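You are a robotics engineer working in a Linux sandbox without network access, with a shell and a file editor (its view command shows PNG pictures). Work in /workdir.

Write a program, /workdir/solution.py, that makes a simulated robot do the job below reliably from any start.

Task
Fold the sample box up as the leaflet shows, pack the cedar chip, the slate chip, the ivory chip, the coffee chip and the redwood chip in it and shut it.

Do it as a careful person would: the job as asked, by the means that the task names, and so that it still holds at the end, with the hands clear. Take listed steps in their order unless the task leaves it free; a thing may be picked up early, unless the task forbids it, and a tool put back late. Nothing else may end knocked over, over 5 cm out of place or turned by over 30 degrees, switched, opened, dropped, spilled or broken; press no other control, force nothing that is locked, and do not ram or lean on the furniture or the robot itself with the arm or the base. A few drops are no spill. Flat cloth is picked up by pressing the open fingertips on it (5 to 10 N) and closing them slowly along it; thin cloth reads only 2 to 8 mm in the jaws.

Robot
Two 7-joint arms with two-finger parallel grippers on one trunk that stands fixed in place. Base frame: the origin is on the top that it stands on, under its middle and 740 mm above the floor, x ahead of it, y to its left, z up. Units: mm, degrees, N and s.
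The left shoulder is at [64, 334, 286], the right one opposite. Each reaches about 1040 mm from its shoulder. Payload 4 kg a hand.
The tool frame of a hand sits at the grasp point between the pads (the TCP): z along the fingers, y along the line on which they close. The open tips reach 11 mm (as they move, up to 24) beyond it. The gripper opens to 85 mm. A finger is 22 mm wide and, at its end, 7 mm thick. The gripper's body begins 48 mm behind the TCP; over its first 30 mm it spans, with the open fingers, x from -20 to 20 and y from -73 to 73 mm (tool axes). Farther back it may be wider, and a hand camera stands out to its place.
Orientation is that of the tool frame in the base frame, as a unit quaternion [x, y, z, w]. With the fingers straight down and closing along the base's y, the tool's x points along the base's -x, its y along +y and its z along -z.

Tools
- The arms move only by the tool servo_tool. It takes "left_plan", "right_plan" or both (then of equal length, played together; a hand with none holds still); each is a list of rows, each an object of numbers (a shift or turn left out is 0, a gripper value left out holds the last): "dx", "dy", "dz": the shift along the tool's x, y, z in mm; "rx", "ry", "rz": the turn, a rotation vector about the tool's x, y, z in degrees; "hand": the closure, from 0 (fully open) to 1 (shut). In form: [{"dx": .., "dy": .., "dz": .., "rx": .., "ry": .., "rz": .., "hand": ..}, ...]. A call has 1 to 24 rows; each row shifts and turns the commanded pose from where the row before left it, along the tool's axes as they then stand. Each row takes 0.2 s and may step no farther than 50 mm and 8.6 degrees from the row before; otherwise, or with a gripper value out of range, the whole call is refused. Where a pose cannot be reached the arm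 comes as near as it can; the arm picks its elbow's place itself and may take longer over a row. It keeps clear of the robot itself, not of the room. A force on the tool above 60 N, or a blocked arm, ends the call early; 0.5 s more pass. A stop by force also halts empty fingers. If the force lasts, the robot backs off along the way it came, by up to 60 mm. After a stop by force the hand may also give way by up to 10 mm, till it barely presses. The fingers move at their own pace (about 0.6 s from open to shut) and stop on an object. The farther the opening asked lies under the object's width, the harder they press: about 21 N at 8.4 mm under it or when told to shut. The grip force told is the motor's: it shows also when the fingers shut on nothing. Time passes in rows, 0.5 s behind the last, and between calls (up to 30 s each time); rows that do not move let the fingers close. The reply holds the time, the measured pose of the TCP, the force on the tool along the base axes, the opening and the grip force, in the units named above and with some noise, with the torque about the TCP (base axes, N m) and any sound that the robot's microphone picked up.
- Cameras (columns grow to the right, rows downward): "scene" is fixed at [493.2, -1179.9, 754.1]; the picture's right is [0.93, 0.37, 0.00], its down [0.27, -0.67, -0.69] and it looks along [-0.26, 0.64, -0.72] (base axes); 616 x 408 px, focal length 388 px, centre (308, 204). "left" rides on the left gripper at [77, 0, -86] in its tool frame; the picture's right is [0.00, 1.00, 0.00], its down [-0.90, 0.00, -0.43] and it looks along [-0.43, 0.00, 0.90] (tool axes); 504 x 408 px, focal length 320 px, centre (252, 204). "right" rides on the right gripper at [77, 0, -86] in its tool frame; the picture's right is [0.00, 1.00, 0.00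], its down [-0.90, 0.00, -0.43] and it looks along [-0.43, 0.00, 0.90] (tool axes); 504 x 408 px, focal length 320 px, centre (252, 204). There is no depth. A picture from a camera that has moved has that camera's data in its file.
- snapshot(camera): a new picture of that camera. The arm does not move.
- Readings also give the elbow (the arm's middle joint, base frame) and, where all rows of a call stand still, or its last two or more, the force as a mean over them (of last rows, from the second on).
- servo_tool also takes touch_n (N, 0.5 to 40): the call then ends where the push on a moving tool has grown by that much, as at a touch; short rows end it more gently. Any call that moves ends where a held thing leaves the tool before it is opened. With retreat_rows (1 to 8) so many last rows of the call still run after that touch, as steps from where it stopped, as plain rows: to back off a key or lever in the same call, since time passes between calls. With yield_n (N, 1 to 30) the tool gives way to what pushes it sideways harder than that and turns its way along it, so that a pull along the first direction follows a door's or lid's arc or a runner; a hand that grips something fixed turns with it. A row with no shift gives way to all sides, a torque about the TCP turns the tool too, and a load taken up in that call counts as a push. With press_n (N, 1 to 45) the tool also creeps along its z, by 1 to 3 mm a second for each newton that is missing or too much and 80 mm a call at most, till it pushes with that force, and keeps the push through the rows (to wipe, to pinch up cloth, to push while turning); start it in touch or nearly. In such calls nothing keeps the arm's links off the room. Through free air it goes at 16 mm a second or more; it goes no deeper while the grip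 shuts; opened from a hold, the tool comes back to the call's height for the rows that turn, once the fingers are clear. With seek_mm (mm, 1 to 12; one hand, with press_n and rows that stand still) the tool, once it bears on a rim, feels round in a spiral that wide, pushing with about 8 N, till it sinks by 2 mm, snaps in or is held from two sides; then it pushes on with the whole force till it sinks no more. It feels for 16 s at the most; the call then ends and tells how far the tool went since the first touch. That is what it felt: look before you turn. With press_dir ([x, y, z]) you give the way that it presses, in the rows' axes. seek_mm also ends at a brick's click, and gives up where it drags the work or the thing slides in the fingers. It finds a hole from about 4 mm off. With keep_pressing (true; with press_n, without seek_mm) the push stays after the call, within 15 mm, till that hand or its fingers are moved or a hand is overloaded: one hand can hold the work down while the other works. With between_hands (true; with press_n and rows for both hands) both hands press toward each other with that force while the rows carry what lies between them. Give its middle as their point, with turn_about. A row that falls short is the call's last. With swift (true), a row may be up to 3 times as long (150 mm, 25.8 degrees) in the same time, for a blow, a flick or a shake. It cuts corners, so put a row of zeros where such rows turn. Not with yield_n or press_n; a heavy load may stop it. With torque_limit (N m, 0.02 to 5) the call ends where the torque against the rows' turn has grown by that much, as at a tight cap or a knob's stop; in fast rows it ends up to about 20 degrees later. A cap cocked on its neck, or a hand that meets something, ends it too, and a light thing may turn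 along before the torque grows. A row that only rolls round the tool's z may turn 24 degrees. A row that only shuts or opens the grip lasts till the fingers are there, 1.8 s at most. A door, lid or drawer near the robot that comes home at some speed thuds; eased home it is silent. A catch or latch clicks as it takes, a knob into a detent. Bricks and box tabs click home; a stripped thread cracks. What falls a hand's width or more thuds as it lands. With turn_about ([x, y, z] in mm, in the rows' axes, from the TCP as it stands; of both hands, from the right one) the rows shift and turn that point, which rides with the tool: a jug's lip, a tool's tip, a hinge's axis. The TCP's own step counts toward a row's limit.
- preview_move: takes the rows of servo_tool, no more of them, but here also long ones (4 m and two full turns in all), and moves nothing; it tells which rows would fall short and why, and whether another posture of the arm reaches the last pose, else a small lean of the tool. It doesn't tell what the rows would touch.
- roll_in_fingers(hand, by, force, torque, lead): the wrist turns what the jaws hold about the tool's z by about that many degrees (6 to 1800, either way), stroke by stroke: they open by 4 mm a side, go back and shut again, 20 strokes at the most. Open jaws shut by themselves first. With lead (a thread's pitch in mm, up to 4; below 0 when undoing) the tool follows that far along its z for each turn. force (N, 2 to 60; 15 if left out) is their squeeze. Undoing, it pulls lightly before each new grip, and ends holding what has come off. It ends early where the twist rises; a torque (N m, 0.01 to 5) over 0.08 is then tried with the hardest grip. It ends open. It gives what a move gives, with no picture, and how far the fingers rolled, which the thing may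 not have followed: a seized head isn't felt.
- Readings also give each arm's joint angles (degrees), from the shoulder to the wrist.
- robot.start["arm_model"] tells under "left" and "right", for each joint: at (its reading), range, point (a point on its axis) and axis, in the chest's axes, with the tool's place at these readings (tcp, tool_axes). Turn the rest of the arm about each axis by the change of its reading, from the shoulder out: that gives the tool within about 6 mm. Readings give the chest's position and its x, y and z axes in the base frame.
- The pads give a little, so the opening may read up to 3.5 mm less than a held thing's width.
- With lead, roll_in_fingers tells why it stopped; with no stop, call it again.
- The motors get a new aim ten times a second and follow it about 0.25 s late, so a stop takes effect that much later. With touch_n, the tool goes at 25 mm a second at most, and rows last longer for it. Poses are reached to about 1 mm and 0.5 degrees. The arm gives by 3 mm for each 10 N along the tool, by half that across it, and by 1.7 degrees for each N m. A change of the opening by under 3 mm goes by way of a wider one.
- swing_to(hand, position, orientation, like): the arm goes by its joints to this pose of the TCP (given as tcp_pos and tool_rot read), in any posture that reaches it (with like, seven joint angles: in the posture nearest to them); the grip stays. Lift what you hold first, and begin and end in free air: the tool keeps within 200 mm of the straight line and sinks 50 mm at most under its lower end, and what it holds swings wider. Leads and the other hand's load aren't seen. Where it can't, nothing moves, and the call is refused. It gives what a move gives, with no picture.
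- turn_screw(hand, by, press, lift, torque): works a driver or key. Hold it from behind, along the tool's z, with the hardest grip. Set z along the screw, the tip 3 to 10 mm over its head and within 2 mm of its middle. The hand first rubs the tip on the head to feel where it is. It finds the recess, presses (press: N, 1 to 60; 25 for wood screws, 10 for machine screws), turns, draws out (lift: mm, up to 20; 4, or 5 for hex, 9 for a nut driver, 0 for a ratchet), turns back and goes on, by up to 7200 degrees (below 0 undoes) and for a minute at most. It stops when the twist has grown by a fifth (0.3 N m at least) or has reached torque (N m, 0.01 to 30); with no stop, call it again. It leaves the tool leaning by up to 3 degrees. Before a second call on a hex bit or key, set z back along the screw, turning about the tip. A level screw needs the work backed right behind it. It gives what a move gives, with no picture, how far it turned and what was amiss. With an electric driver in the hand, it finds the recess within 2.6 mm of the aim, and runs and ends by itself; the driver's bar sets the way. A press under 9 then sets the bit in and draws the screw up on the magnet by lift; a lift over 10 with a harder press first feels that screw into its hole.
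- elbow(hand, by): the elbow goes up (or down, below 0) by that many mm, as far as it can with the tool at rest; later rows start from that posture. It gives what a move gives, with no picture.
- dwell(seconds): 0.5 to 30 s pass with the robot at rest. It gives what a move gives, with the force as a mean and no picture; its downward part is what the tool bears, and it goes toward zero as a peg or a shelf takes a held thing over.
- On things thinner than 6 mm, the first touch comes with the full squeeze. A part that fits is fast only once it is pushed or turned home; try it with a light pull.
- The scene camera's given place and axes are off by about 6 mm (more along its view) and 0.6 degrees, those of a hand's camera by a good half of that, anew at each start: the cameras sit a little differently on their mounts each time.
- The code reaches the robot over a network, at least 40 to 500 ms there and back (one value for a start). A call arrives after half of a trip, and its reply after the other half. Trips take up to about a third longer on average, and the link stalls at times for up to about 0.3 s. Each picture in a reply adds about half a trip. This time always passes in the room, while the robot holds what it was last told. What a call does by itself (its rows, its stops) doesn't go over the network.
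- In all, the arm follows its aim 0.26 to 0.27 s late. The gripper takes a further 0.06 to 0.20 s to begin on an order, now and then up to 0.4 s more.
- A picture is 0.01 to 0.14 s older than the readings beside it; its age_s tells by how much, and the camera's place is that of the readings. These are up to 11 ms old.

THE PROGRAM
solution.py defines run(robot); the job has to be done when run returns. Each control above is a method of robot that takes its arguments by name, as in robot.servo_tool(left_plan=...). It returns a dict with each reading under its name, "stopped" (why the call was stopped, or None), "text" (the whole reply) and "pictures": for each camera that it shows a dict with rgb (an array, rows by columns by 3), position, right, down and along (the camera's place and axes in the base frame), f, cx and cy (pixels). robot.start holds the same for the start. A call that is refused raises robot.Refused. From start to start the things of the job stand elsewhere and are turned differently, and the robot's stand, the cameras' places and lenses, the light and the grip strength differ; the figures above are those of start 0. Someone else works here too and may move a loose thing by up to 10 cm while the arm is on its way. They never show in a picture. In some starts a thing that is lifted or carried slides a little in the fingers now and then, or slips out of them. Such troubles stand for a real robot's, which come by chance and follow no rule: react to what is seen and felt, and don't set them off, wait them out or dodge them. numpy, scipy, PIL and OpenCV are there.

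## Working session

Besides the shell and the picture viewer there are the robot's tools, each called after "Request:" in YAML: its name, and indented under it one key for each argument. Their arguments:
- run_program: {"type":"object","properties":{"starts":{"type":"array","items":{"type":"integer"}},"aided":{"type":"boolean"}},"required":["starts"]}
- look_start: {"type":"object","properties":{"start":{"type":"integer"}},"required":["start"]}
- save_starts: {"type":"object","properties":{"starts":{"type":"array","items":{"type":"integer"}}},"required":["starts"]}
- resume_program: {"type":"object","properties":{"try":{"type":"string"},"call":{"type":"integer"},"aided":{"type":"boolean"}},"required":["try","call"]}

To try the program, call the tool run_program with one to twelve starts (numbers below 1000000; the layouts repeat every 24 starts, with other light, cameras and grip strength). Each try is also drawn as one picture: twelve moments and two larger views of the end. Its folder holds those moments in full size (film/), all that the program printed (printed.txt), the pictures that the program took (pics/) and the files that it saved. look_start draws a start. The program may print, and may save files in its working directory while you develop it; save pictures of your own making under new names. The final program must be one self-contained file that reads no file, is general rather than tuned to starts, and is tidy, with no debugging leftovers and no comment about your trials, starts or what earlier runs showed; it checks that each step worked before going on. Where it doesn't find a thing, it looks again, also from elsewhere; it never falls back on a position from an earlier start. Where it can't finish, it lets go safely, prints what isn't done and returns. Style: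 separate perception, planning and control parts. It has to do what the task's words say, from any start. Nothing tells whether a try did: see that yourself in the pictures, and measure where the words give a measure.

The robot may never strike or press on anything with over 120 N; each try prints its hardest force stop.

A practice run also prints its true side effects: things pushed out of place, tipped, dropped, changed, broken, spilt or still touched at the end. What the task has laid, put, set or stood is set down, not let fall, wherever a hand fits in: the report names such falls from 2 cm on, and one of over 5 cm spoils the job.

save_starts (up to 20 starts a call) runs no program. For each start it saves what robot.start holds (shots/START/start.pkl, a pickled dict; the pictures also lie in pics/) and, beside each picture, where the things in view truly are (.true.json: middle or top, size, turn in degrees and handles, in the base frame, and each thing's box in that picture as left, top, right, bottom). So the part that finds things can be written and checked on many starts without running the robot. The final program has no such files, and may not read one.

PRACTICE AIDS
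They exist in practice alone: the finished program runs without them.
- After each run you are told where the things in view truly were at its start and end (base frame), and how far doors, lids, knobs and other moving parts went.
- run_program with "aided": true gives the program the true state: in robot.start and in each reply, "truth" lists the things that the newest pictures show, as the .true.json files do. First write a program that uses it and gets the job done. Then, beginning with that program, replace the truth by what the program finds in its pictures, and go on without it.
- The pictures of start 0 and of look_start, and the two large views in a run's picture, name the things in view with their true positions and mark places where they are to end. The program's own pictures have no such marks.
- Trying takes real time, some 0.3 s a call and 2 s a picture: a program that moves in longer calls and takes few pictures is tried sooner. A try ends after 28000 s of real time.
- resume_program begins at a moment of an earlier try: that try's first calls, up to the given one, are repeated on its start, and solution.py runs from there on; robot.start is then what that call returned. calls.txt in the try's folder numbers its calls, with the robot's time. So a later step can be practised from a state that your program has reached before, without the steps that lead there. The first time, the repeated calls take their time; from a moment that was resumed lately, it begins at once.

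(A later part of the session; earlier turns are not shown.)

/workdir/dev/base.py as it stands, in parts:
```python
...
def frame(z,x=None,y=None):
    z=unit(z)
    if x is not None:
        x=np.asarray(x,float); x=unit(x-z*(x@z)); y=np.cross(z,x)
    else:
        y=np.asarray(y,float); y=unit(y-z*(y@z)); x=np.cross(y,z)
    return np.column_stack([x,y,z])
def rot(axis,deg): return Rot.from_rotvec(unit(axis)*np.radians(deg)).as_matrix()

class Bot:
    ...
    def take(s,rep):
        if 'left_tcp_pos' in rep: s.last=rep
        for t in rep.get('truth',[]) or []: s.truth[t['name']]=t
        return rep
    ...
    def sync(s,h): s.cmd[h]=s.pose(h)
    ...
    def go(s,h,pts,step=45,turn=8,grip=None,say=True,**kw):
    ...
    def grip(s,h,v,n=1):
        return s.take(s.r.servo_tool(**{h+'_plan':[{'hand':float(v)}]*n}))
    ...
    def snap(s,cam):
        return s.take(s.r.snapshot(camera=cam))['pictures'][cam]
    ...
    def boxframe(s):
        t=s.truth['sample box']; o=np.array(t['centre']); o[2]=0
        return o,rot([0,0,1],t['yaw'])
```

Request:
run_program:
  starts: [0]
  aided: true

```text
start 0: the program ran to its end; ended at 16 s after 17 calls; force stops 0; side effects: none; picture: runs/004_start0/film.png
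truly, at the start (base frame, mm): sample box middle [281.0, -527.0, 2.0], turned -162.0 degrees; cedar chip middle [75.0, -124.0, 10.0], turned 111.0 degrees; sample box inside top [282.0, -528.0, 3.0], turned -162.0 degrees; slate chip middle [378.0, -195.0, 10.0], turned -8.0 degrees; ivory chip middle [256.0, -277.0, 10.0], turned -79.0 degrees; coffee chip middle [243.0, -176.0, 10.0], turned 18.0 degrees; redwood chip middle [136.0, -235.0, 10.0], turned 88.0 degrees; sample box left back ear middle [444.0, -590.0, 2.0], turned to 0.0 degrees (shut 90.0, open 0.0); sample box left lid wing middle [468.0, -697.0, 2.0], turned to 0.0 degrees (shut 90.0, open 0.0); sample box left side middle [411.0, -485.0, 2.0], turned to 0.0 degrees (shut 90.0, open 0.0); sample box back wall middle [315.0, -632.0, 2.0], turned to -0.0 degrees (shut 90.0, open 0.0); sample box lid middle [348.0, -732.0, 2.0], turned to -0.0 degrees (shut 90.0, open 0.0); sample box left front ear middle [376.0, -378.0, 2.0], turned to -0.0 degrees (shut 90.0, open 0.0); sample box lid flap middle [379.0, -829.0, 2.0], turned to 0.0 degrees (shut 90.0, open 0.0); sample box front wall middle [247.0, -421.0, 2.0], turned to -0.0 degrees (shut 90.0, open 0.0); sample box right back ear middle [186.0, -673.0, 2.0], turned to 0.0 degrees (shut 90.0, open 0.0)
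truly, at the end (base frame, mm): sample box middle [281.0, -527.0, 2.0], turned -162.0 degrees; cedar chip middle [75.0, -124.0, 10.0], turned 111.0 degrees; sample box inside top [282.0, -528.0, 3.0], turned -162.0 degrees; slate chip middle [378.0, -195.0, 10.0], turned -8.0 degrees; ivory chip middle [256.0, -277.0, 10.0], turned -79.0 degrees; coffee chip middle [243.0, -176.0, 10.0], turned 18.0 degrees; redwood chip middle [136.0, -235.0, 10.0], turned 88.0 degrees; sample box right side middle [152.0, -568.0, 2.0], turned to 0.0 degrees (shut 90.0, open 0.0); sample box right front ear middle [118.0, -461.0, 2.0], turned to -0.0 degrees (shut 90.0, open 0.0); leaflet middle [-59.0, -645.0, 133.0], turned 89.0 degrees; sample box right back ear middle [186.0, -673.0, 2.0], turned to 0.0 degrees (shut 90.0, open 0.0); sample box front wall middle [247.0, -421.0, 2.0], turned to -0.0 degrees (shut 90.0, open 0.0); sample box wall top middle [239.0, -395.0, 2.0], turned to -0.0 degrees (shut 90.0, open 0.0); sample box inner wall middle [231.0, -369.0, 2.0], turned to -0.0 degrees (shut 90.0, open 0.0); sample box back wall middle [315.0, -632.0, 2.0], turned to -0.0 degrees (shut 90.0, open 0.0); sample box right lid wing middle [229.0, -774.0, 2.0], turned to 0.0 degrees (shut 90.0, open 0.0)
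truly, parts that move: sample box left back ear turns from 90 (shut) to 0 (open) degrees: 0 at the start, 0 to 0 on the way, 0 at the end; sample box left lid wing turns from 90 (shut) to 0 (open) degrees: 0 at the start, 0 to 0 on the way, 0 at the end; sample box left side turns from 90 (shut) to 0 (open) degrees: 0 at the start, 0 to 0 on the way, 0 at the end; sample box back wall turns from 90 (shut) to 0 (open) degrees: -0 at the start, -0 to -0 on the way, -0 at the end; sample box lid turns from 90 (shut) to 0 (open) degrees: -0 at the start, -0 to -0 on the way, -0 at the end; sample box left front ear turns from 90 (shut) to 0 (open) degrees: -0 at the start, -0 to -0 on the way, -0 at the end; sample box lid flap turns from 90 (shut) to 0 (open) degrees: 0 at the start, 0 to 0 on the way, 0 at the end; sample box front wall turns from 90 (shut) to 0 (open) degrees: -0 at the start, -0 to -0 on the way, -0 at the end
, 303.0] err [-1.3  0.8  3. ] F [-0.1, -0.1, -0.3] w 85.3 stop None
time_s: 1.0
left_tcp_pos: [452.8, -79.6, 341.6]
left_tool_rot: [0.0, 1.0, 0.0, 0.0]
left_force: [0.6, -0.2, -0.4]
left_moment: [0.02, -0.02, 0.0]
left_width: 85.3
left_gripper_force: 0.1
left_joint angles: [49.3, 37.2, 7.9, 47.4, -4.8, 95.6, 136.6]
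left_elbow: [229.9, 139.1, 619.8]
right_tcp_pos: [448.7, -599.2, 303.0]
right_tool_rot: [0.0, 1.0, -0.001, 0.001]
right_force: [-0.1, -0.1, -0.3]
right_moment: [0.02, -0.02, 0.01]
right_width: 85.3
right_gripper_force: 0.1
right_joint angles: [-20.9, 23.4, 21.5, 78.8, -8.5, 79.3, -137.7]
right_elbow: [217.6, -397.8, 668.4]
right joints allow a turn about the tool's z of: [40.0, -360.0]
chest position: [-0.1, 0.0, 285.8]
chest axes: [[1.0, 0.0, 0.0], [0.0, 1.0, 0.0], [0.0, 0.0, 1.0]] []
right t 3.1 p [284.7, -430.7, 148.9] err [ 0.8  0.7 -0.3] F [-0.7, -0.7, -0.7] w 85.3 stop None
right t 5.4 p [340.4, -602.3, 149.6] err [0.8 0.3 0.4] F [0.2, -0.5, -0.4] w 85.3 stop None
right t 6.9 p [383.3, -734.0, 151.4] err [0.5 1.8 2.2] F [1.0, -1.0, -0.4] w 85.3 stop None
[ 178.55754021 -647.69404161  230.45240017] [[-1.55157255e-01  1.95951383e-02 -9.87695427e-01]
 [ 3.04091173e-03  9.99807997e-01  1.93577453e-02]
 [ 9.87885104e-01 -1.30104261e-18 -1.55187051e-01]]
right t 10.3 p [179.8, -647.2, 230.9] err [1.2 0.5 0.4] F [0.1, -0.1, -0.2] w 85.3 stop None
time_s: 10.3
left_tcp_pos: [452.8, -79.6, 341.7]
left_tool_rot: [0.0, 1.0, 0.0, 0.0]
left_force: [-0.5, -0.1, 0.2]
left_moment: [0.03, -0.02, -0.05]
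left_width: 85.3
left_gripper_force: 0.0
left_joint angles: [49.3, 37.1, 7.9, 47.5, -4.8, 95.6, 136.6]
left_elbow: [230.5, 138.2, 622.5]
right_tcp_pos: [179.8, -647.2, 230.9]
right_tool_rot: [0.006, 0.76, 0.004, -0.65]
right_force: [0.1, -0.1, -0.2]
right_moment: [-0.01, -0.03, -0.02]
right_width: 85.3
right_gripper_force: 0.0
right_joint angles: [-18.0, 58.5, 33.6, 88.9, 26.5, 99.0, -138.1]
right_elbow: [398.6, -451.2, 502.5]
right joints allow a turn about the tool's z of: [130.0, -340.0]
chest position: [-0.1, 0.0, 285.8]
chest axes: [[1.0, 0.0, 0.0], [0.0, 1.0, 0.0], [0.0, 0.0, 1.0]]
right t 11.6 p [90.2, -740.7, 226.1] err [-2.4  0.3  2.9] F [-1.0, 0.0, 0.5] w 85.3 stop None
right t 12.7 p [90.9, -742.0, 154.3] err [-1.7 -1.   1.1] F [-0.3, 0.5, 0.2] w 85.3 stop None
right t 14.4 p [95.8, -551.1, 225.5] err [-0.6 -0.   2.3] F [0.0, -0.6, 0.3] w 85.3 stop None
right t 15.5 p [96.0, -550.4, 154.6] err [-0.4  0.7  1.4] F [0.1, -0.3, -0.1] w 85.3 stop None
```

```bash
cd /workdir; ls runs/004_start0 runs/004_start0/pics; head -3 runs/004_start0/printed.txt; cat runs/004_start0/calls.txt | head -5; python3 -c "
import cv2,glob,numpy as np
f=sorted(glob.glob('runs/004_start0/pics/*.png')); print(f)
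ims=[cv2.imread(x) for x in f[-8:]]
cv2.imwrite('pics/a.png',np.hstack(ims[:3]))
cv2.imwrite('pics/b.png',np.vstack([np.hstack([cv2.resize(ims[i],None,fx=1.8,fy=1.8,interpolation=cv2.INTER_CUBIC) for i in r]) for r in ((4,6),(5,7))]))
"
```

```text
runs/004_start0:
calls.txt
film
film.png
pics
printed.txt
solution.py

runs/004_start0/pics:
000_left.json
000_left.png
000_right.json
000_right.png
000_scene.json
000_scene.png
003_right.json
003_right.png
006_right.json
006_right.png
008_right.json
008_right.png
010_right.json
010_right.png
013_right.json
013_right.png
015_right.json
015_right.png
017_right.json
017_right.png
019_right.json
019_right.png
/workdir/runs/004_start0 ['.link', 'solution.py', 'printed.txt', 'pics'] True
[  37.63982613 -854.09378141    0.        ] [  45.83535214 -435.93126036    0.        ]
right t 1.0 p [448.7, -599.2, 303.0] err [-1.3  0.8  3. ] F [-0.1, -0.1, -0.3] w 85.3 stop None
1 1.0 s servo_tool
2 3.1 s servo_tool
3 3.2 s snapshot
4 5.4 s servo_tool
5 5.5 s snapshot
['runs/004_start0/pics/000_left.png', 'runs/004_start0/pics/000_right.png', 'runs/004_start0/pics/000_scene.png', 'runs/004_start0/pics/003_right.png', 'runs/004_start0/pics/006_right.png', 'runs/004_start0/pics/008_right.png', 'runs/004_start0/pics/010_right.png', 'runs/004_start0/pics/013_right.png', 'runs/004_start0/pics/015_right.png', 'runs/004_start0/pics/017_right.png', 'runs/004_start0/pics/019_right.png']
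```

View /workdir/pics/b.png

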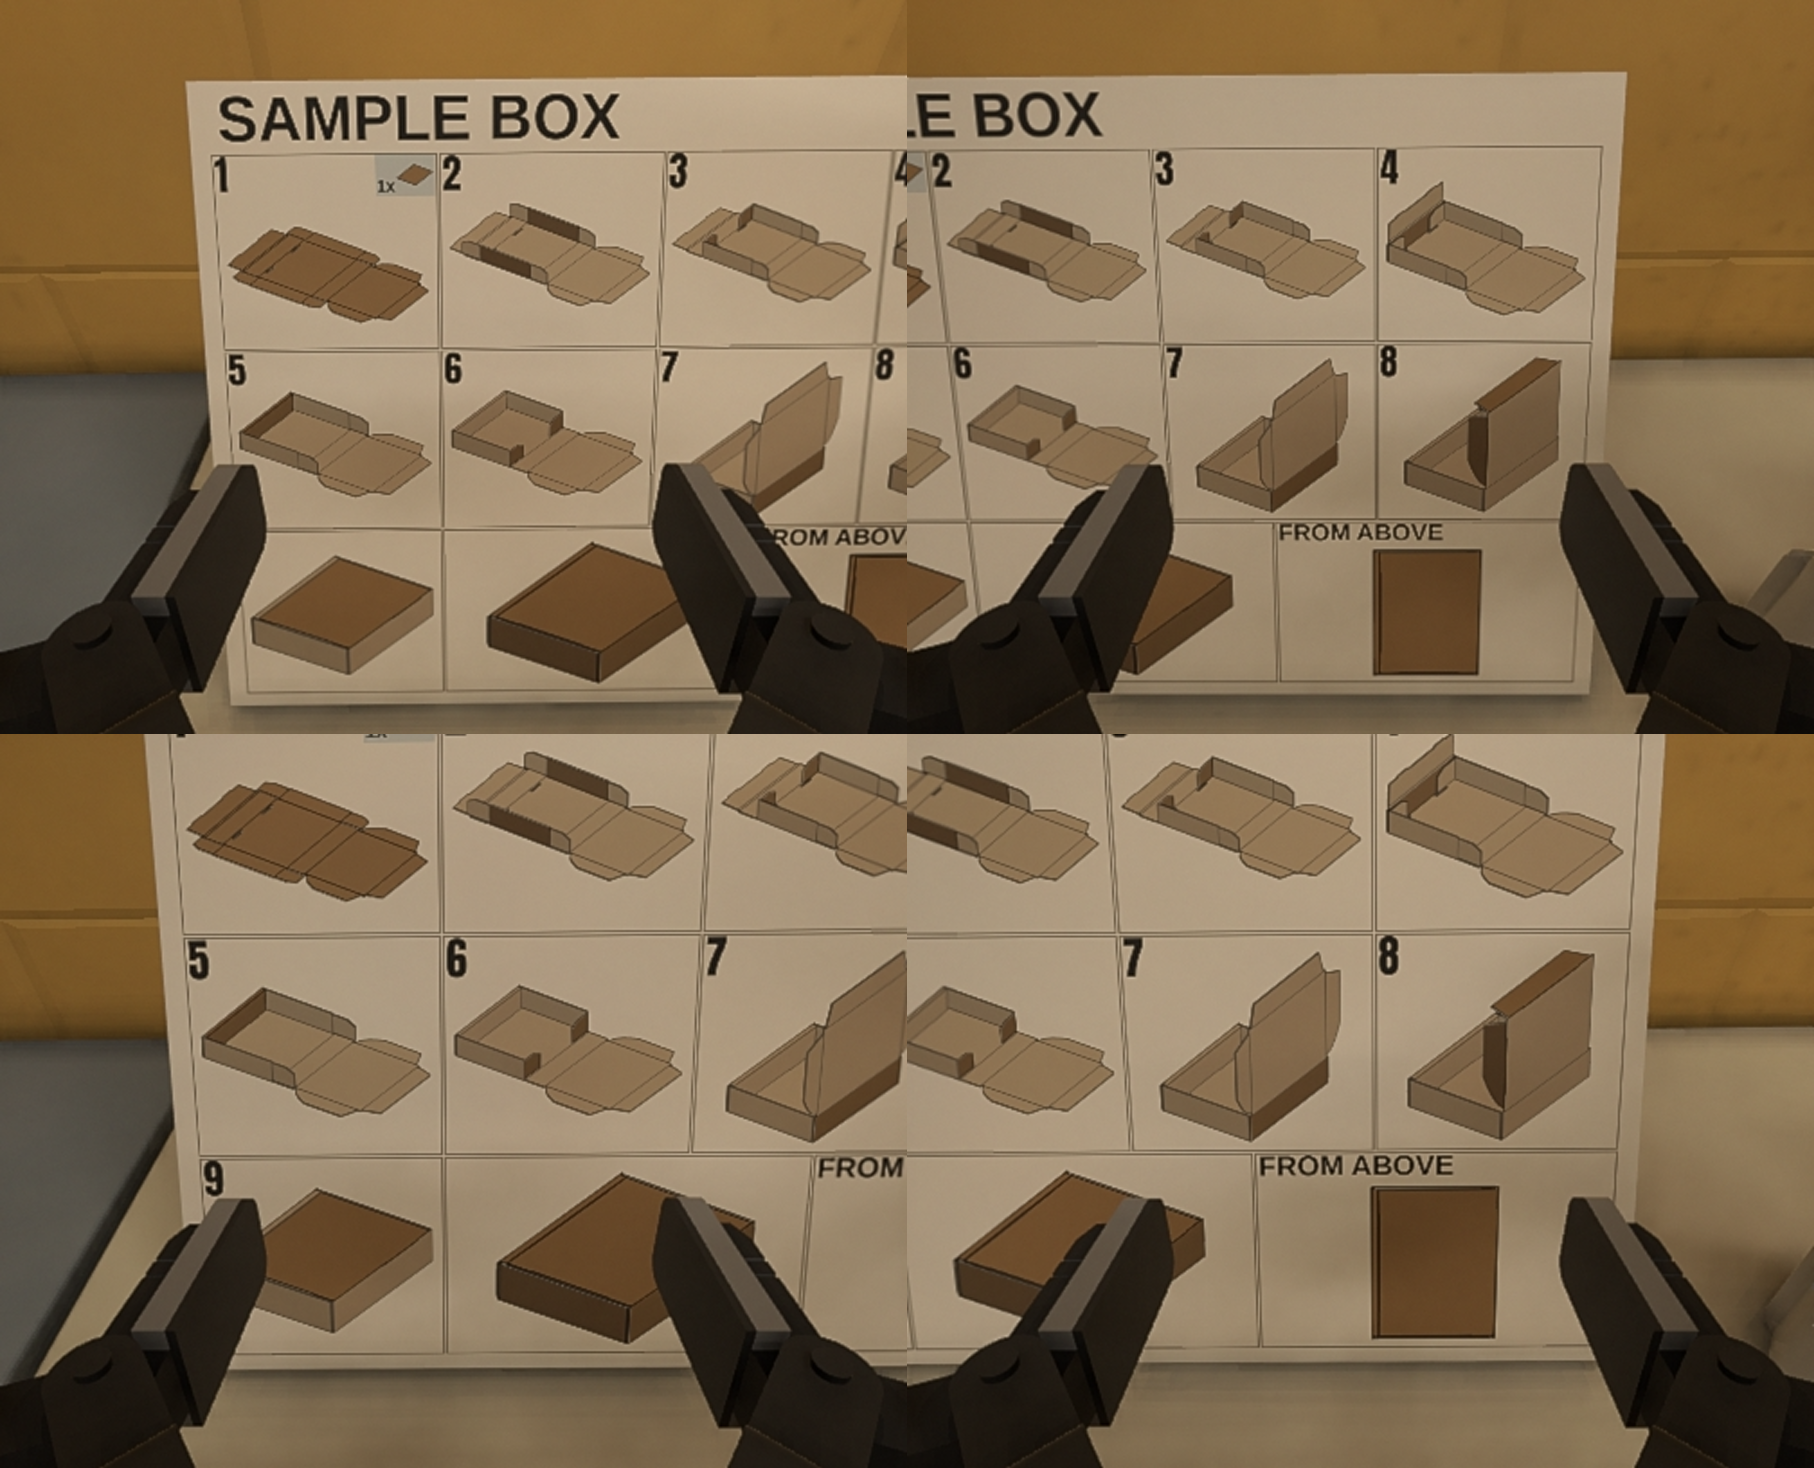

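View /workdir/pics/a.png

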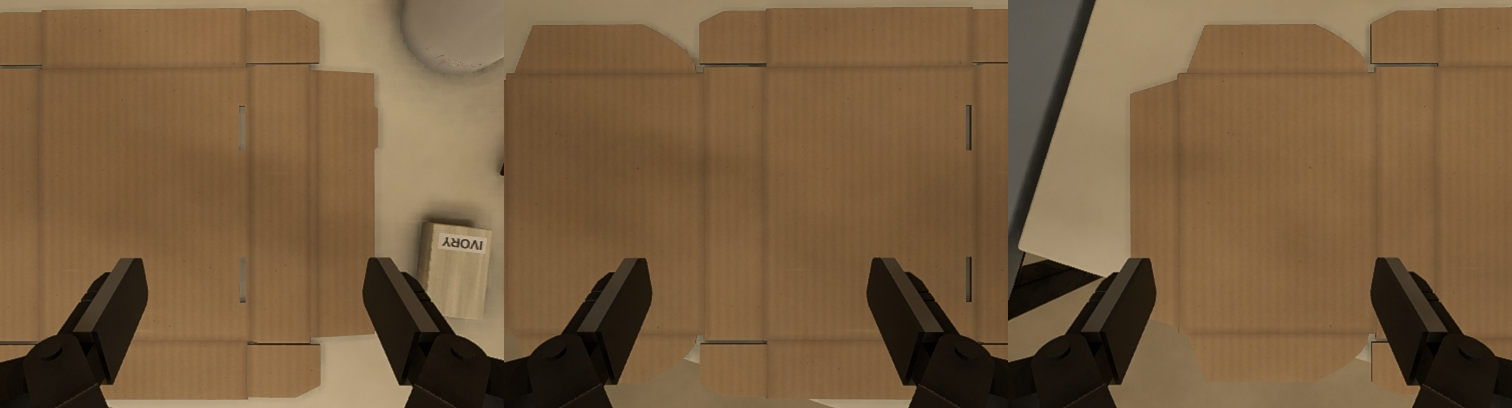

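```bash
cd /workdir; cat > dev/view.py <<'EOF'
import cv2, json, numpy as np
def load(path):
    c={k:np.array(v) if isinstance(v,list) else v for k,v in json.load(open(path[:-4]+'.json')).items()}
    c['rgb']=cv2.imread(path)[...,::-1].copy(); return c
def proj(c,P):
    d=np.asarray(P,float)-c['position']; z=d@c['along']
    return np.stack([c['cx']+c['f']*(d@c['right'])/z,c['cy']+c['f']*(d@c['down'])/z],-1)
def rect(c,o,yaw,x0,x1,y0,y1,s=2,z=3):
    X,Y=np.meshgrid(np.arange(x0,x1,1/s),np.arange(y1,y0,-1/s))
    a=np.radians(yaw); P=np.stack([o[0]+X*np.cos(a)-Y*np.sin(a),o[1]+X*np.sin(a)+Y*np.cos(a),X*0+z],-1)
    uv=(proj(c,P)-0.5).astype(np.float32)
    return cv2.remap(c['rgb'],uv[...,0],uv[...,1],cv2.INTER_CUBIC)
EOF
python3 -c "
import sys; sys.path.insert(0,'dev')
from view import *
out=[]
for n,(y0,y1) in (('008',(175,350)),('006',(0,175)),('003',(-200,0))):
    c=load(f'runs/004_start0/pics/{n}_right.png')
    out.append(rect(c,(281,-527),-162.2,0,175,y0,y1,s=3.4)[:int((y1-y0)*3.4)])
im=np.vstack(out).copy()
im=np.clip(im*1.4,0,255).astype(np.uint8)
im=cv2.rotate(im,cv2.ROTATE_90_CLOCKWISE)
H,W=im.shape[:2]
for y in range(-200,351,10):
    u=int((y+200)*3.4); 
    for x in range(0,175,10): cv2.circle(im,(u,int(x*3.4)),1,(0,0,255) if (x%50 or y%50) else (255,0,0),-1)
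    if y%50==0: cv2.putText(im,str(y),(u,20),0,0.5,(0,0,0))
cv2.imwrite('pics/a.png',im[...,::-1])
"
```

```text
(no output)
```

View /workdir/pics/a.png

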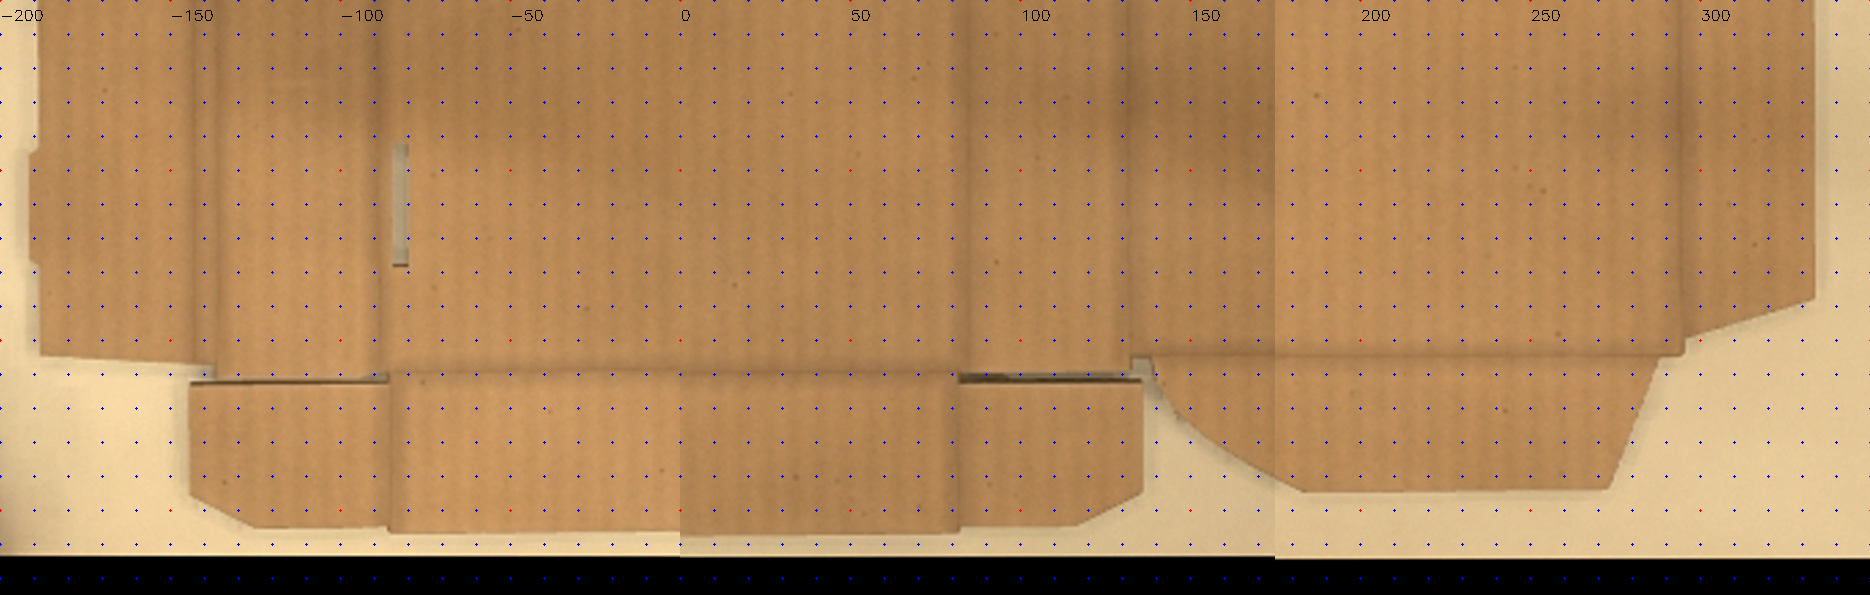

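```bash
cd /workdir; cat >> dev/base.py <<'EOF'
def reach(w): return 11+np.sqrt(57.5**2-(37-(85.4-w)/2)**2)-44
EOF
cat > dev/e2.py <<'EOF'
def run(robot):
    b=Bot(robot); h='right'
    o,B=b.boxframe()
    W=lambda *p:o+B@np.array(p,float)
    R0=frame([0,0,-1],y=B[:,0])
    b.go(h,[(W(190,0,200),R0),(W(190,0,40),R0)])
    for v in (0,0.2,0.3,0.4,0.6,0.8,1):
        b.grip(h,v,3)
        w=b.last[h+'_width']
        if v in (0,0.3,1):
            b.go(h,[(W(210,0,reach(w)+4),R0)],say=False)
            b.go(h,[(W(210,0,reach(w)-6),R0)],step=1,touch_n=3,say=False)
            L=b.last; print('touch',L[h+'_tcp_pos'],L[h+'_force'],L['stopped'])
            L=b.take(robot.dwell(seconds=1)); print('  ',L[h+'_tcp_pos'],L[h+'_force'],reach(w))
            L=b.take(robot.servo_tool(right_plan=[{'dz':2},{},{},{}])); print('  +2',L[h+'_tcp_pos'],L[h+'_force'],L[h+'_width'])
            L=b.take(robot.servo_tool(right_plan=[{'dz':2},{},{},{}])); print('  +2',L[h+'_tcp_pos'],L[h+'_force'],L[h+'_width'])
            L=b.take(robot.servo_tool(right_plan=[{'dz':-20},{},{},{}])); print('  -20',L[h+'_tcp_pos'],L[h+'_force'])
            b.sync(h)
        print(v,w)
EOF
cat dev/base.py dev/e2.py > solution.py
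```

```text
(no output)
```

Request:
run_program:
  starts: [0]
  aided: true

```text
start 0: the program ran to its end; ended at 39 s after 26 calls; force stops 0; side effects: none; picture: runs/005_start0/film.png
truly, at the start (base frame, mm): sample box middle [281.0, -527.0, 2.0], turned -162.0 degrees; cedar chip middle [75.0, -124.0, 10.0], turned 111.0 degrees; sample box inside top [282.0, -528.0, 3.0], turned -162.0 degrees; slate chip middle [378.0, -195.0, 10.0], turned -8.0 degrees; ivory chip middle [256.0, -277.0, 10.0], turned -79.0 degrees; coffee chip middle [243.0, -176.0, 10.0], turned 18.0 degrees; redwood chip middle [136.0, -235.0, 10.0], turned 88.0 degrees; sample box left back ear middle [444.0, -590.0, 2.0], turned to 0.0 degrees (shut 90.0, open 0.0); sample box left lid wing middle [468.0, -697.0, 2.0], turned to 0.0 degrees (shut 90.0, open 0.0); sample box left side middle [411.0, -485.0, 2.0], turned to 0.0 degrees (shut 90.0, open 0.0); sample box back wall middle [315.0, -632.0, 2.0], turned to -0.0 degrees (shut 90.0, open 0.0); sample box lid middle [348.0, -732.0, 2.0], turned to -0.0 degrees (shut 90.0, open 0.0); sample box left front ear middle [376.0, -378.0, 2.0], turned to -0.0 degrees (shut 90.0, open 0.0); sample box lid flap middle [379.0, -829.0, 2.0], turned to 0.0 degrees (shut 90.0, open 0.0); sample box front wall middle [247.0, -421.0, 2.0], turned to -0.0 degrees (shut 90.0, open 0.0); sample box right back ear middle [186.0, -673.0, 2.0], turned to 0.0 degrees (shut 90.0, open 0.0)
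truly, at the end (base frame, mm): sample box middle [281.0, -527.0, 2.0], turned -162.0 degrees; cedar chip middle [75.0, -124.0, 10.0], turned 111.0 degrees; sample box inside top [282.0, -528.0, 3.0], turned -162.0 degrees; slate chip middle [378.0, -195.0, 10.0], turned -8.0 degrees; ivory chip middle [256.0, -277.0, 10.0], turned -79.0 degrees; coffee chip middle [243.0, -176.0, 10.0], turned 18.0 degrees; redwood chip middle [136.0, -235.0, 10.0], turned 88.0 degrees; sample box right side middle [152.0, -568.0, 2.0], turned to 0.0 degrees (shut 90.0, open 0.0); sample box right back ear middle [186.0, -673.0, 2.0], turned to 0.0 degrees (shut 90.0, open 0.0); sample box right front ear middle [118.0, -461.0, 2.0], turned to -0.0 degrees (shut 90.0, open 0.0); leaflet middle [-67.0, -646.0, 133.0], turned 90.0 degrees; sample box right lid wing middle [229.0, -774.0, 2.0], turned to 0.0 degrees (shut 90.0, open 0.0); sample box back wall middle [315.0, -632.0, 2.0], turned to -0.0 degrees (shut 90.0, open 0.0); sample box front wall middle [247.0, -421.0, 2.0], turned to -0.0 degrees (shut 90.0, open 0.0); sample box wall top middle [239.0, -395.0, 2.0], turned to -0.0 degrees (shut 90.0, open 0.0); sample box inner wall middle [231.0, -369.0, 2.0], turned to -0.0 degrees (shut 90.0, open 0.0)
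truly, parts that move: sample box left back ear turns from 90 (shut) to 0 (open) degrees: 0 at the start, 0 to 0 on the way, 0 at the end; sample box left lid wing turns from 90 (shut) to 0 (open) degrees: 0 at the start, 0 to 0 on the way, 0 at the end; sample box left side turns from 90 (shut) to 0 (open) degrees: 0 at the start, 0 to 0 on the way, 0 at the end; sample box back wall turns from 90 (shut) to 0 (open) degrees: -0 at the start, -0 to -0 on the way, -0 at the end; sample box lid turns from 90 (shut) to 0 (open) degrees: -0 at the start, -0 to -0 on the way, -0 at the end; sample box left front ear turns from 90 (shut) to 0 (open) degrees: -0 at the start, -0 to -0 on the way, -0 at the end; sample box lid flap turns from 90 (shut) to 0 (open) degrees: 0 at the start, 0 to 0 on the way, 0 at the end; sample box front wall turns from 90 (shut) to 0 (open) degrees: -0 at the start, -0 to -0 on the way, -0 at the end
right t 4.3 p [100.4, -585.9, 39.1] err [ 0.1 -0.2 -0.9] F [0.5, 0.7, -0.5] w 85.3 stop None
touch [81.4, -592.0, 14.3] [1.1, -0.9, 0.0] stopped in row 4 (right hand): the force on the tool changed by as much as was asked; the commanded pose now lies on the row's line, as far along as the tool got
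   [82.3, -591.9, 14.2] [0.2, -0.6, 0.5] 11.056185717785425
  +2 [82.5, -591.6, 12.3] [-0.6, -0.2, 0.1] 85.3
  +2 [81.4, -591.5, 11.0] [1.1, -0.6, 3.3] 86.0
  -20 [81.4, -591.7, 29.0] [0.5, -1.0, 0.0]
0 85.3
0.2 68.1
touch [81.7, -592.4, 18.9] [-0.5, -0.3, 0.3] stopped in row 7 (right hand): the force on the tool changed by as much as was asked; the commanded pose now lies on the row's line, as far along as the tool got
   [81.6, -592.4, 18.9] [1.2, 0.2, 0.0] 19.066207851158126
  +2 [82.0, -591.9, 18.7] [0.6, -1.5, 5.5] 60.2
  +2 [82.8, -591.9, 18.4] [-1.1, 0.4, 9.9] 60.7
  -20 [82.6, -591.6, 35.6] [-0.9, -0.3, -0.2]
0.3 60.2
0.4 51.0
0.6 34.3
0.8 17.0
touch [80.5, -592.8, 23.6] [-1.1, -0.3, 0.7] stopped in row 6 (right hand): the force on the tool changed by as much as was asked; the commanded pose now lies on the row's line, as far along as the tool got
   [80.1, -591.8, 23.9] [0.7, 0.9, 0.1] 24.22173974985381
  +2 [80.1, -591.8, 23.9] [1.1, 0.6, 6.1] 0.1
  +2 [80.1, -591.8, 23.9] [-0.4, 1.4, 11.2] 0.1
  -20 [80.1, -591.9, 39.1] [-0.5, 0.0, -0.8]
1 0.1
```

```bash
cd /workdir; cat >> dev/base.py <<'EOF'
def hv(w): return float(np.clip(1-w/85.3,0,1))
EOF
cat > dev/e3.py <<'EOF'
def run(robot):
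    b=Bot(robot); h='right'
    o,B=b.boxframe()
    W=lambda *p:o+B@np.array(p,float)
    R0=frame([0,0,-1],y=B[:,0])   # +y finger is the outer one
    def pose(tip,lean,w):
        R=rot(B[:,1],-lean)@R0    # lean>0: outer finger rises
        return tip-R@np.array([0,-w/2,reach(w)]),R
    def st(tag,cam='scene'):
        L=b.last; F=B.T@np.array(L[h+'_force']); b.snap(cam); T=b.truth
        print(tag,'w',L[h+'_width'],'gf',L[h+'_gripper_force'],'F',F.round(1),'side',T.get('sample box right side',{}).get('now'),'box',T['sample box']['centre'],T['sample box']['yaw'],T['sample box']['tilt'])
    w=68
    b.go(h,[pose(W(95,0,150),-2,w),pose(W(95,0,12),-2,w)],grip=hv(w),say=False)
    b.go(h,[pose(W(95,0,0.5),-2,w)]*4,step=3,say=False); st('down','right')
    b.grip(h,hv(60),3); st('pinch','right')
    for a in (5,10,15,20,25,30):
        b.go(h,[pose(W(97,0,0.5+7*np.sin(np.radians(a))),a,63)]*3,turn=2,say=False); st(a,'right')
    b.grip(h,hv(80),3); st('open','right')
    b.go(h,[pose(W(97,0,60),0,63)]*3,say=False); st('up','right')
    b.take(robot.dwell(seconds=10)); st('later','right'); b.snap('scene')
EOF
cat dev/base.py dev/e3.py > solution.py
cat > dev/sheet.py <<'EOF'
import sys,glob,cv2,numpy as np,os
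# usage: sheet.py rundir [cols] [scale] [pattern] [first] [last]
d=sys.argv[1]
if not os.path.isdir(d): d=sorted(glob.glob('/workdir/runs/*'+d+'*') if d!='last' else glob.glob('/workdir/runs/*'),key=os.path.getmtime)[-1]
cols=int(sys.argv[2]) if len(sys.argv)>2 else 4
s=float(sys.argv[3]) if len(sys.argv)>3 else 0.7
pat=sys.argv[4] if len(sys.argv)>4 else '*'
f=[x for x in sorted(glob.glob(f'{d}/pics/{pat}.png'),key=lambda x:int(os.path.basename(x).split('_')[0])) if not os.path.basename(x).startswith('000')]
if len(sys.argv)>5: f=f[int(sys.argv[5]):(int(sys.argv[6]) if len(sys.argv)>6 else None)]
ims=[]
for x in f:
    im=cv2.imread(x); im=cv2.resize(im,(int(504*s),int(408*s))) if im.shape[1]==504 else cv2.resize(im[:,56:560],(int(504*s),int(408*s)))
    im=np.clip(im*1.3,0,255).astype(np.uint8)
    cv2.putText(im,os.path.basename(x)[:-4],(3,14),0,0.45,(0,255,255)); ims.append(im)
while len(ims)%cols: ims.append(ims[0]*0)
cv2.imwrite('/workdir/pics/a.png',np.vstack([np.hstack(ims[i:i+cols]) for i in range(0,len(ims),cols)])); print(d,len(f))
EOF
```

```text
(no output)
```

Request:
run_program:
  starts: [0]
  aided: true

```text
start 0: the program ran to its end; ended at 33 s after 24 calls; force stops 0; side effects: none; picture: runs/006_start0/film.png
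truly, at the start (base frame, mm): sample box middle [281.0, -527.0, 2.0], turned -162.0 degrees; cedar chip middle [75.0, -124.0, 10.0], turned 111.0 degrees; sample box inside top [282.0, -528.0, 3.0], turned -162.0 degrees; slate chip middle [378.0, -195.0, 10.0], turned -8.0 degrees; ivory chip middle [256.0, -277.0, 10.0], turned -79.0 degrees; coffee chip middle [243.0, -176.0, 10.0], turned 18.0 degrees; redwood chip middle [136.0, -235.0, 10.0], turned 88.0 degrees; sample box left back ear middle [444.0, -590.0, 2.0], turned to 0.0 degrees (shut 90.0, open 0.0); sample box left lid wing middle [468.0, -697.0, 2.0], turned to 0.0 degrees (shut 90.0, open 0.0); sample box left side middle [411.0, -485.0, 2.0], turned to 0.0 degrees (shut 90.0, open 0.0); sample box back wall middle [315.0, -632.0, 2.0], turned to -0.0 degrees (shut 90.0, open 0.0); sample box lid middle [348.0, -732.0, 2.0], turned to -0.0 degrees (shut 90.0, open 0.0); sample box left front ear middle [376.0, -378.0, 2.0], turned to -0.0 degrees (shut 90.0, open 0.0); sample box lid flap middle [379.0, -829.0, 2.0], turned to 0.0 degrees (shut 90.0, open 0.0); sample box front wall middle [247.0, -421.0, 2.0], turned to -0.0 degrees (shut 90.0, open 0.0); sample box right back ear middle [186.0, -673.0, 2.0], turned to 0.0 degrees (shut 90.0, open 0.0)
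truly, at the end (base frame, mm): sample box middle [284.0, -525.0, 2.0], turned -163.0 degrees; cedar chip middle [75.0, -124.0, 10.0], turned 111.0 degrees; sample box inside top [285.0, -527.0, 3.0], turned -163.0 degrees; slate chip middle [378.0, -195.0, 10.0], turned -8.0 degrees; ivory chip middle [256.0, -277.0, 10.0], turned -79.0 degrees; coffee chip middle [243.0, -176.0, 10.0], turned 18.0 degrees; redwood chip middle [136.0, -235.0, 10.0], turned 88.0 degrees; sample box right side middle [155.0, -566.0, 2.0], turned to 1.0 degrees (shut 90.0, open 0.0); sample box right back ear middle [188.0, -671.0, 2.0], turned to 0.0 degrees (shut 90.0, open 0.0); sample box right front ear middle [122.0, -459.0, 2.0], turned to 0.0 degrees (shut 90.0, open 0.0); sample box back wall middle [317.0, -631.0, 2.0], turned to -0.0 degrees (shut 90.0, open 0.0); sample box front wall middle [251.0, -420.0, 2.0], turned to 0.0 degrees (shut 90.0, open 0.0); sample box wall top middle [243.0, -394.0, 2.0], turned to 0.0 degrees (shut 90.0, open 0.0); leaflet middle [-59.0, -645.0, 133.0], turned 89.0 degrees; sample box inner wall middle [235.0, -368.0, 2.0], turned to 0.0 degrees (shut 90.0, open 0.0); sample box right lid wing middle [230.0, -772.0, 2.0], turned to 0.0 degrees (shut 90.0, open 0.0)
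truly, parts that move: sample box left back ear turns from 90 (shut) to 0 (open) degrees: 0 at the start, 0 to 0 on the way, 0 at the end; sample box left lid wing turns from 90 (shut) to 0 (open) degrees: 0 at the start, 0 to 0 on the way, 0 at the end; sample box left side turns from 90 (shut) to 0 (open) degrees: 0 at the start, 0 to 0 on the way, 0 at the end; sample box back wall turns from 90 (shut) to 0 (open) degrees: -0 at the start, -0 to -0 on the way, -0 at the end; sample box lid turns from 90 (shut) to 0 (open) degrees: -0 at the start, -0 to -0 on the way, -0 at the end; sample box left front ear turns from 90 (shut) to 0 (open) degrees: -0 at the start, -0 to -0 on the way, -0 at the end; sample box lid flap turns from 90 (shut) to 0 (open) degrees: 0 at the start, 0 to 0 on the way, 0 at the end; sample box front wall turns from 90 (shut) to 0 (open) degrees: -0 at the start, -0 to -0 on the way, 0 at the end
down w 68.7 gf 0.6 F [ 1.2 -0.6  4.2] side 0.0 box [281.0, -527.0, 2.0] -162.0 0
pinch w 62.3 gf 4.6 F [ 0.8 -0.7  8.4] side -0.0 box [281.0, -527.0, 2.0] -162.0 0
5 w 60.4 gf 1.1 F [ 0.3 -0.6  0.4] side 1.0 box [281.0, -527.0, 2.0] -162.0 0
10 w 60.5 gf 0.7 F [ 0.1 -0.1  5.8] side 1.0 box [281.0, -526.0, 2.0] -162.0 0
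15 w 60.0 gf 0.4 F [ 0.1 -1.2  3.4] side 1.0 box [280.0, -526.0, 2.0] -162.0 0
20 w 60.0 gf 0.6 F [ 0.4 -1.   3.1] side 1.0 box [280.0, -527.0, 2.0] -162.0 0
25 w 60.0 gf 1.1 F [-1.1  0.7  2.1] side 1.0 box [280.0, -526.0, 2.0] -162.0 0
30 w 59.9 gf 0.2 F [ 0.2 -0.7  2.4] side 1.0 box [280.0, -526.0, 2.0] -162.0 0
open w 79.7 gf 0.1 F [ 0.4 -0.1  1. ] side 1.0 box [284.0, -526.0, 2.0] -163.0 0
up w 80.1 gf 0.0 F [-0.2  0.7  0.4] side 1.0 box [284.0, -525.0, 2.0] -163.0 0
later w 80.1 gf 0.0 F [ 0.1  0.8 -0.3] side 1.0 box [284.0, -525.0, 2.0] -163.0 0
```

```bash
cd /workdir; python3 dev/sheet.py last 3 1 '*right' 0 3
```

```text
/workdir/runs/006_start0 3
```

View /workdir/pics/a.png

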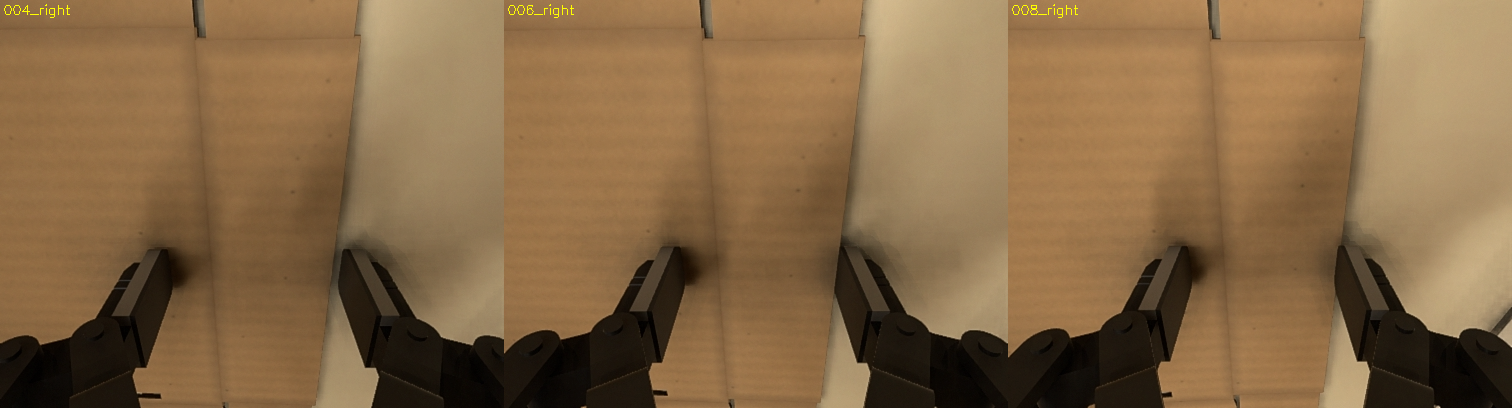

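```bash
cd /workdir; cat > dev/e3.py <<'EOF'
def run(robot):
    b=Bot(robot); h='right'
    o,B=b.boxframe()
    W=lambda *p:o+B@np.array(p,float)
    R0=frame([0,0,-1],y=B[:,0])   # +y finger is the outer one
    def pose(tip,lean,w,back=7):
        R=rot(B[:,1],-lean)@R0    # lean>0: outer finger rises
        return tip-R@np.array([0,-w/2-back,reach(w)]),R
    def st(tag,cam='right'):
        L=b.last; F=B.T@np.array(L[h+'_force']); b.snap(cam); T=b.truth
        p,R=b.pose(h); w=L[h+'_width']
        tips=[(B.T@(p+R@[0,s*w/2,reach(w)]-o))[[0,2]].round(1) for s in (-1,1)]
        print(tag,'w',w,'gf',L[h+'_gripper_force'],'F',F.round(1),*tips,'side',T.get('sample box right side',{}).get('now'),'box',T['sample box']['centre'],T['sample box']['yaw'],T['sample box']['tilt'])
    w=72
    b.go(h,[pose(W(84,0,150),-2,w),pose(W(84,0,12),-2,w)],grip=hv(w),say=False)
    b.go(h,[pose(W(84,0,-2),-2,w)]*4,step=3,say=False); st('down')
    b.grip(h,hv(58),3); st('pinch')
    w=b.last[h+'_width']
    for a in (3,6,10,15,20,25,30):
        b.go(h,[pose(W(84+(72-w)/2,0,-3),a,w)]*3,turn=1,say=False); st(a)
    b.grip(h,hv(80),3); st('open')
    b.go(h,[pose(W(90,0,60),0,63)]*3,say=False); st('up')
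    b.take(robot.dwell(seconds=10)); st('later'); b.snap('scene')
EOF
cat dev/base.py dev/e3.py > solution.py
```

```text
(no output)
```

Request:
run_program:
  starts: [0]
  aided: true

```text
start 0: the program ran to its end; ended at 37 s after 26 calls; force stops 0; side effects: none; picture: runs/007_start0/film.png
truly, at the start (base frame, mm): sample box middle [281.0, -527.0, 2.0], turned -162.0 degrees; cedar chip middle [75.0, -124.0, 10.0], turned 111.0 degrees; sample box inside top [282.0, -528.0, 3.0], turned -162.0 degrees; slate chip middle [378.0, -195.0, 10.0], turned -8.0 degrees; ivory chip middle [256.0, -277.0, 10.0], turned -79.0 degrees; coffee chip middle [243.0, -176.0, 10.0], turned 18.0 degrees; redwood chip middle [136.0, -235.0, 10.0], turned 88.0 degrees; sample box left back ear middle [444.0, -590.0, 2.0], turned to 0.0 degrees (shut 90.0, open 0.0); sample box left lid wing middle [468.0, -697.0, 2.0], turned to 0.0 degrees (shut 90.0, open 0.0); sample box left side middle [411.0, -485.0, 2.0], turned to 0.0 degrees (shut 90.0, open 0.0); sample box back wall middle [315.0, -632.0, 2.0], turned to -0.0 degrees (shut 90.0, open 0.0); sample box lid middle [348.0, -732.0, 2.0], turned to -0.0 degrees (shut 90.0, open 0.0); sample box left front ear middle [376.0, -378.0, 2.0], turned to -0.0 degrees (shut 90.0, open 0.0); sample box lid flap middle [379.0, -829.0, 2.0], turned to 0.0 degrees (shut 90.0, open 0.0); sample box front wall middle [247.0, -421.0, 2.0], turned to -0.0 degrees (shut 90.0, open 0.0); sample box right back ear middle [186.0, -673.0, 2.0], turned to 0.0 degrees (shut 90.0, open 0.0)
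truly, at the end (base frame, mm): sample box middle [282.0, -527.0, 2.0], turned -162.0 degrees; cedar chip middle [75.0, -124.0, 10.0], turned 111.0 degrees; sample box inside top [282.0, -528.0, 3.0], turned -162.0 degrees; slate chip middle [378.0, -195.0, 10.0], turned -8.0 degrees; ivory chip middle [256.0, -277.0, 10.0], turned -79.0 degrees; coffee chip middle [243.0, -176.0, 10.0], turned 18.0 degrees; redwood chip middle [136.0, -235.0, 10.0], turned 88.0 degrees; sample box right side middle [152.0, -568.0, 2.0], turned to 0.1 degrees (shut 90.0, open 0.0); sample box right back ear middle [186.0, -673.0, 2.0], turned to 0.1 degrees (shut 90.0, open 0.0); sample box right front ear middle [118.0, -460.0, 2.0], turned to 0.1 degrees (shut 90.0, open 0.0); sample box back wall middle [315.0, -632.0, 2.0], turned to -0.0 degrees (shut 90.0, open 0.0); sample box front wall middle [248.0, -421.0, 2.0], turned to 0.0 degrees (shut 90.0, open 0.0); sample box wall top middle [240.0, -395.0, 2.0], turned to -0.0 degrees (shut 90.0, open 0.0); leaflet middle [-59.0, -645.0, 133.0], turned 89.0 degrees; sample box inner wall middle [232.0, -369.0, 2.0], turned to -0.0 degrees (shut 90.0, open 0.0); sample box right lid wing middle [228.0, -774.0, 2.0], turned to 0.0 degrees (shut 90.0, open 0.0)
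truly, parts that move: sample box left back ear turns from 90 (shut) to 0 (open) degrees: 0 at the start, 0 to 0 on the way, 0 at the end; sample box left lid wing turns from 90 (shut) to 0 (open) degrees: 0 at the start, 0 to 0 on the way, 0 at the end; sample box left side turns from 90 (shut) to 0 (open) degrees: 0 at the start, 0 to 0 on the way, 0 at the end; sample box back wall turns from 90 (shut) to 0 (open) degrees: -0 at the start, -0 to 0.1 on the way, -0 at the end; sample box lid turns from 90 (shut) to 0 (open) degrees: -0 at the start, -0 to -0 on the way, -0 at the end; sample box left front ear turns from 90 (shut) to 0 (open) degrees: -0 at the start, -0 to -0 on the way, -0 at the end; sample box lid flap turns from 90 (shut) to 0 (open) degrees: 0 at the start, 0 to 0 on the way, 0 at the end; sample box front wall turns from 90 (shut) to 0 (open) degrees: -0 at the start, -0 to 0.1 on the way, 0 at the end
down w 74.3 gf 4.2 F [ 1.2 -1.4 11.2] [89.6  2.4] [163.8  -0.2] side 0.0 box [282.0, -527.0, 2.0] -162.0 0
pinch w 63.2 gf 11.8 F [ 1.5 -1.3 19.7] [95.1  2.4] [ 1.583e+02 -1.000e-01] side 0.0 box [282.0, -527.0, 2.0] -162.0 0
3 w 62.8 gf 10.7 F [ 2.  -0.7 12.3] [95.4  2.3] [158.2   4.6] side 5.7 box [282.0, -527.0, 2.0] -162.0 0
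6 w 62.2 gf 9.1 F [ 2.   0.2 12.7] [95.6  2.5] [157.6   8.3] side 9.7 box [282.0, -527.0, 2.0] -162.0 0
10 w 57.5 gf 0.2 F [-0.7  0.   1.9] [96.6  3.3] [153.4  11.7] side 0.0 box [282.0, -527.0, 2.0] -162.0 0
15 w 60.1 gf 2.2 F [-2.4 -0.2  6.9] [96.   0.3] [154.2  15.3] side 0.1 box [278.0, -528.0, 2.0] -162.0 0
20 w 59.3 gf 0.9 F [-0.4  0.2  3.8] [97.5  0. ] [153.3  20.1] side 0.1 box [277.0, -528.0, 2.0] -162.0 0
25 w 58.9 gf 0.0 F [0.  0.1 3.6] [97.5  0.3] [150.9  25.1] side 0.1 box [277.0, -527.0, 2.0] -162.0 0
30 w 58.4 gf 0.0 F [-0.1  0.   2.2] [97.8  1.8] [148.4  31. ] side 0.1 box [277.0, -528.0, 2.0] -162.0 0
open w 80.9 gf 0.1 F [ 0.1 -0.3  0.9] [84.8  1.6] [154.9  42. ] side 0.1 box [281.0, -527.0, 2.0] -162.0 0
up w 80.0 gf 0.0 F [0.5 0.5 0.2] [89.1 65.8] [169.1  65.9] side 0.1 box [282.0, -527.0, 2.0] -162.0 0
later w 80.0 gf 0.0 F [-0.9  0.9 -0.8] [89.  65.7] [169.   65.8] side 0.1 box [282.0, -527.0, 2.0] -162.0 0
```

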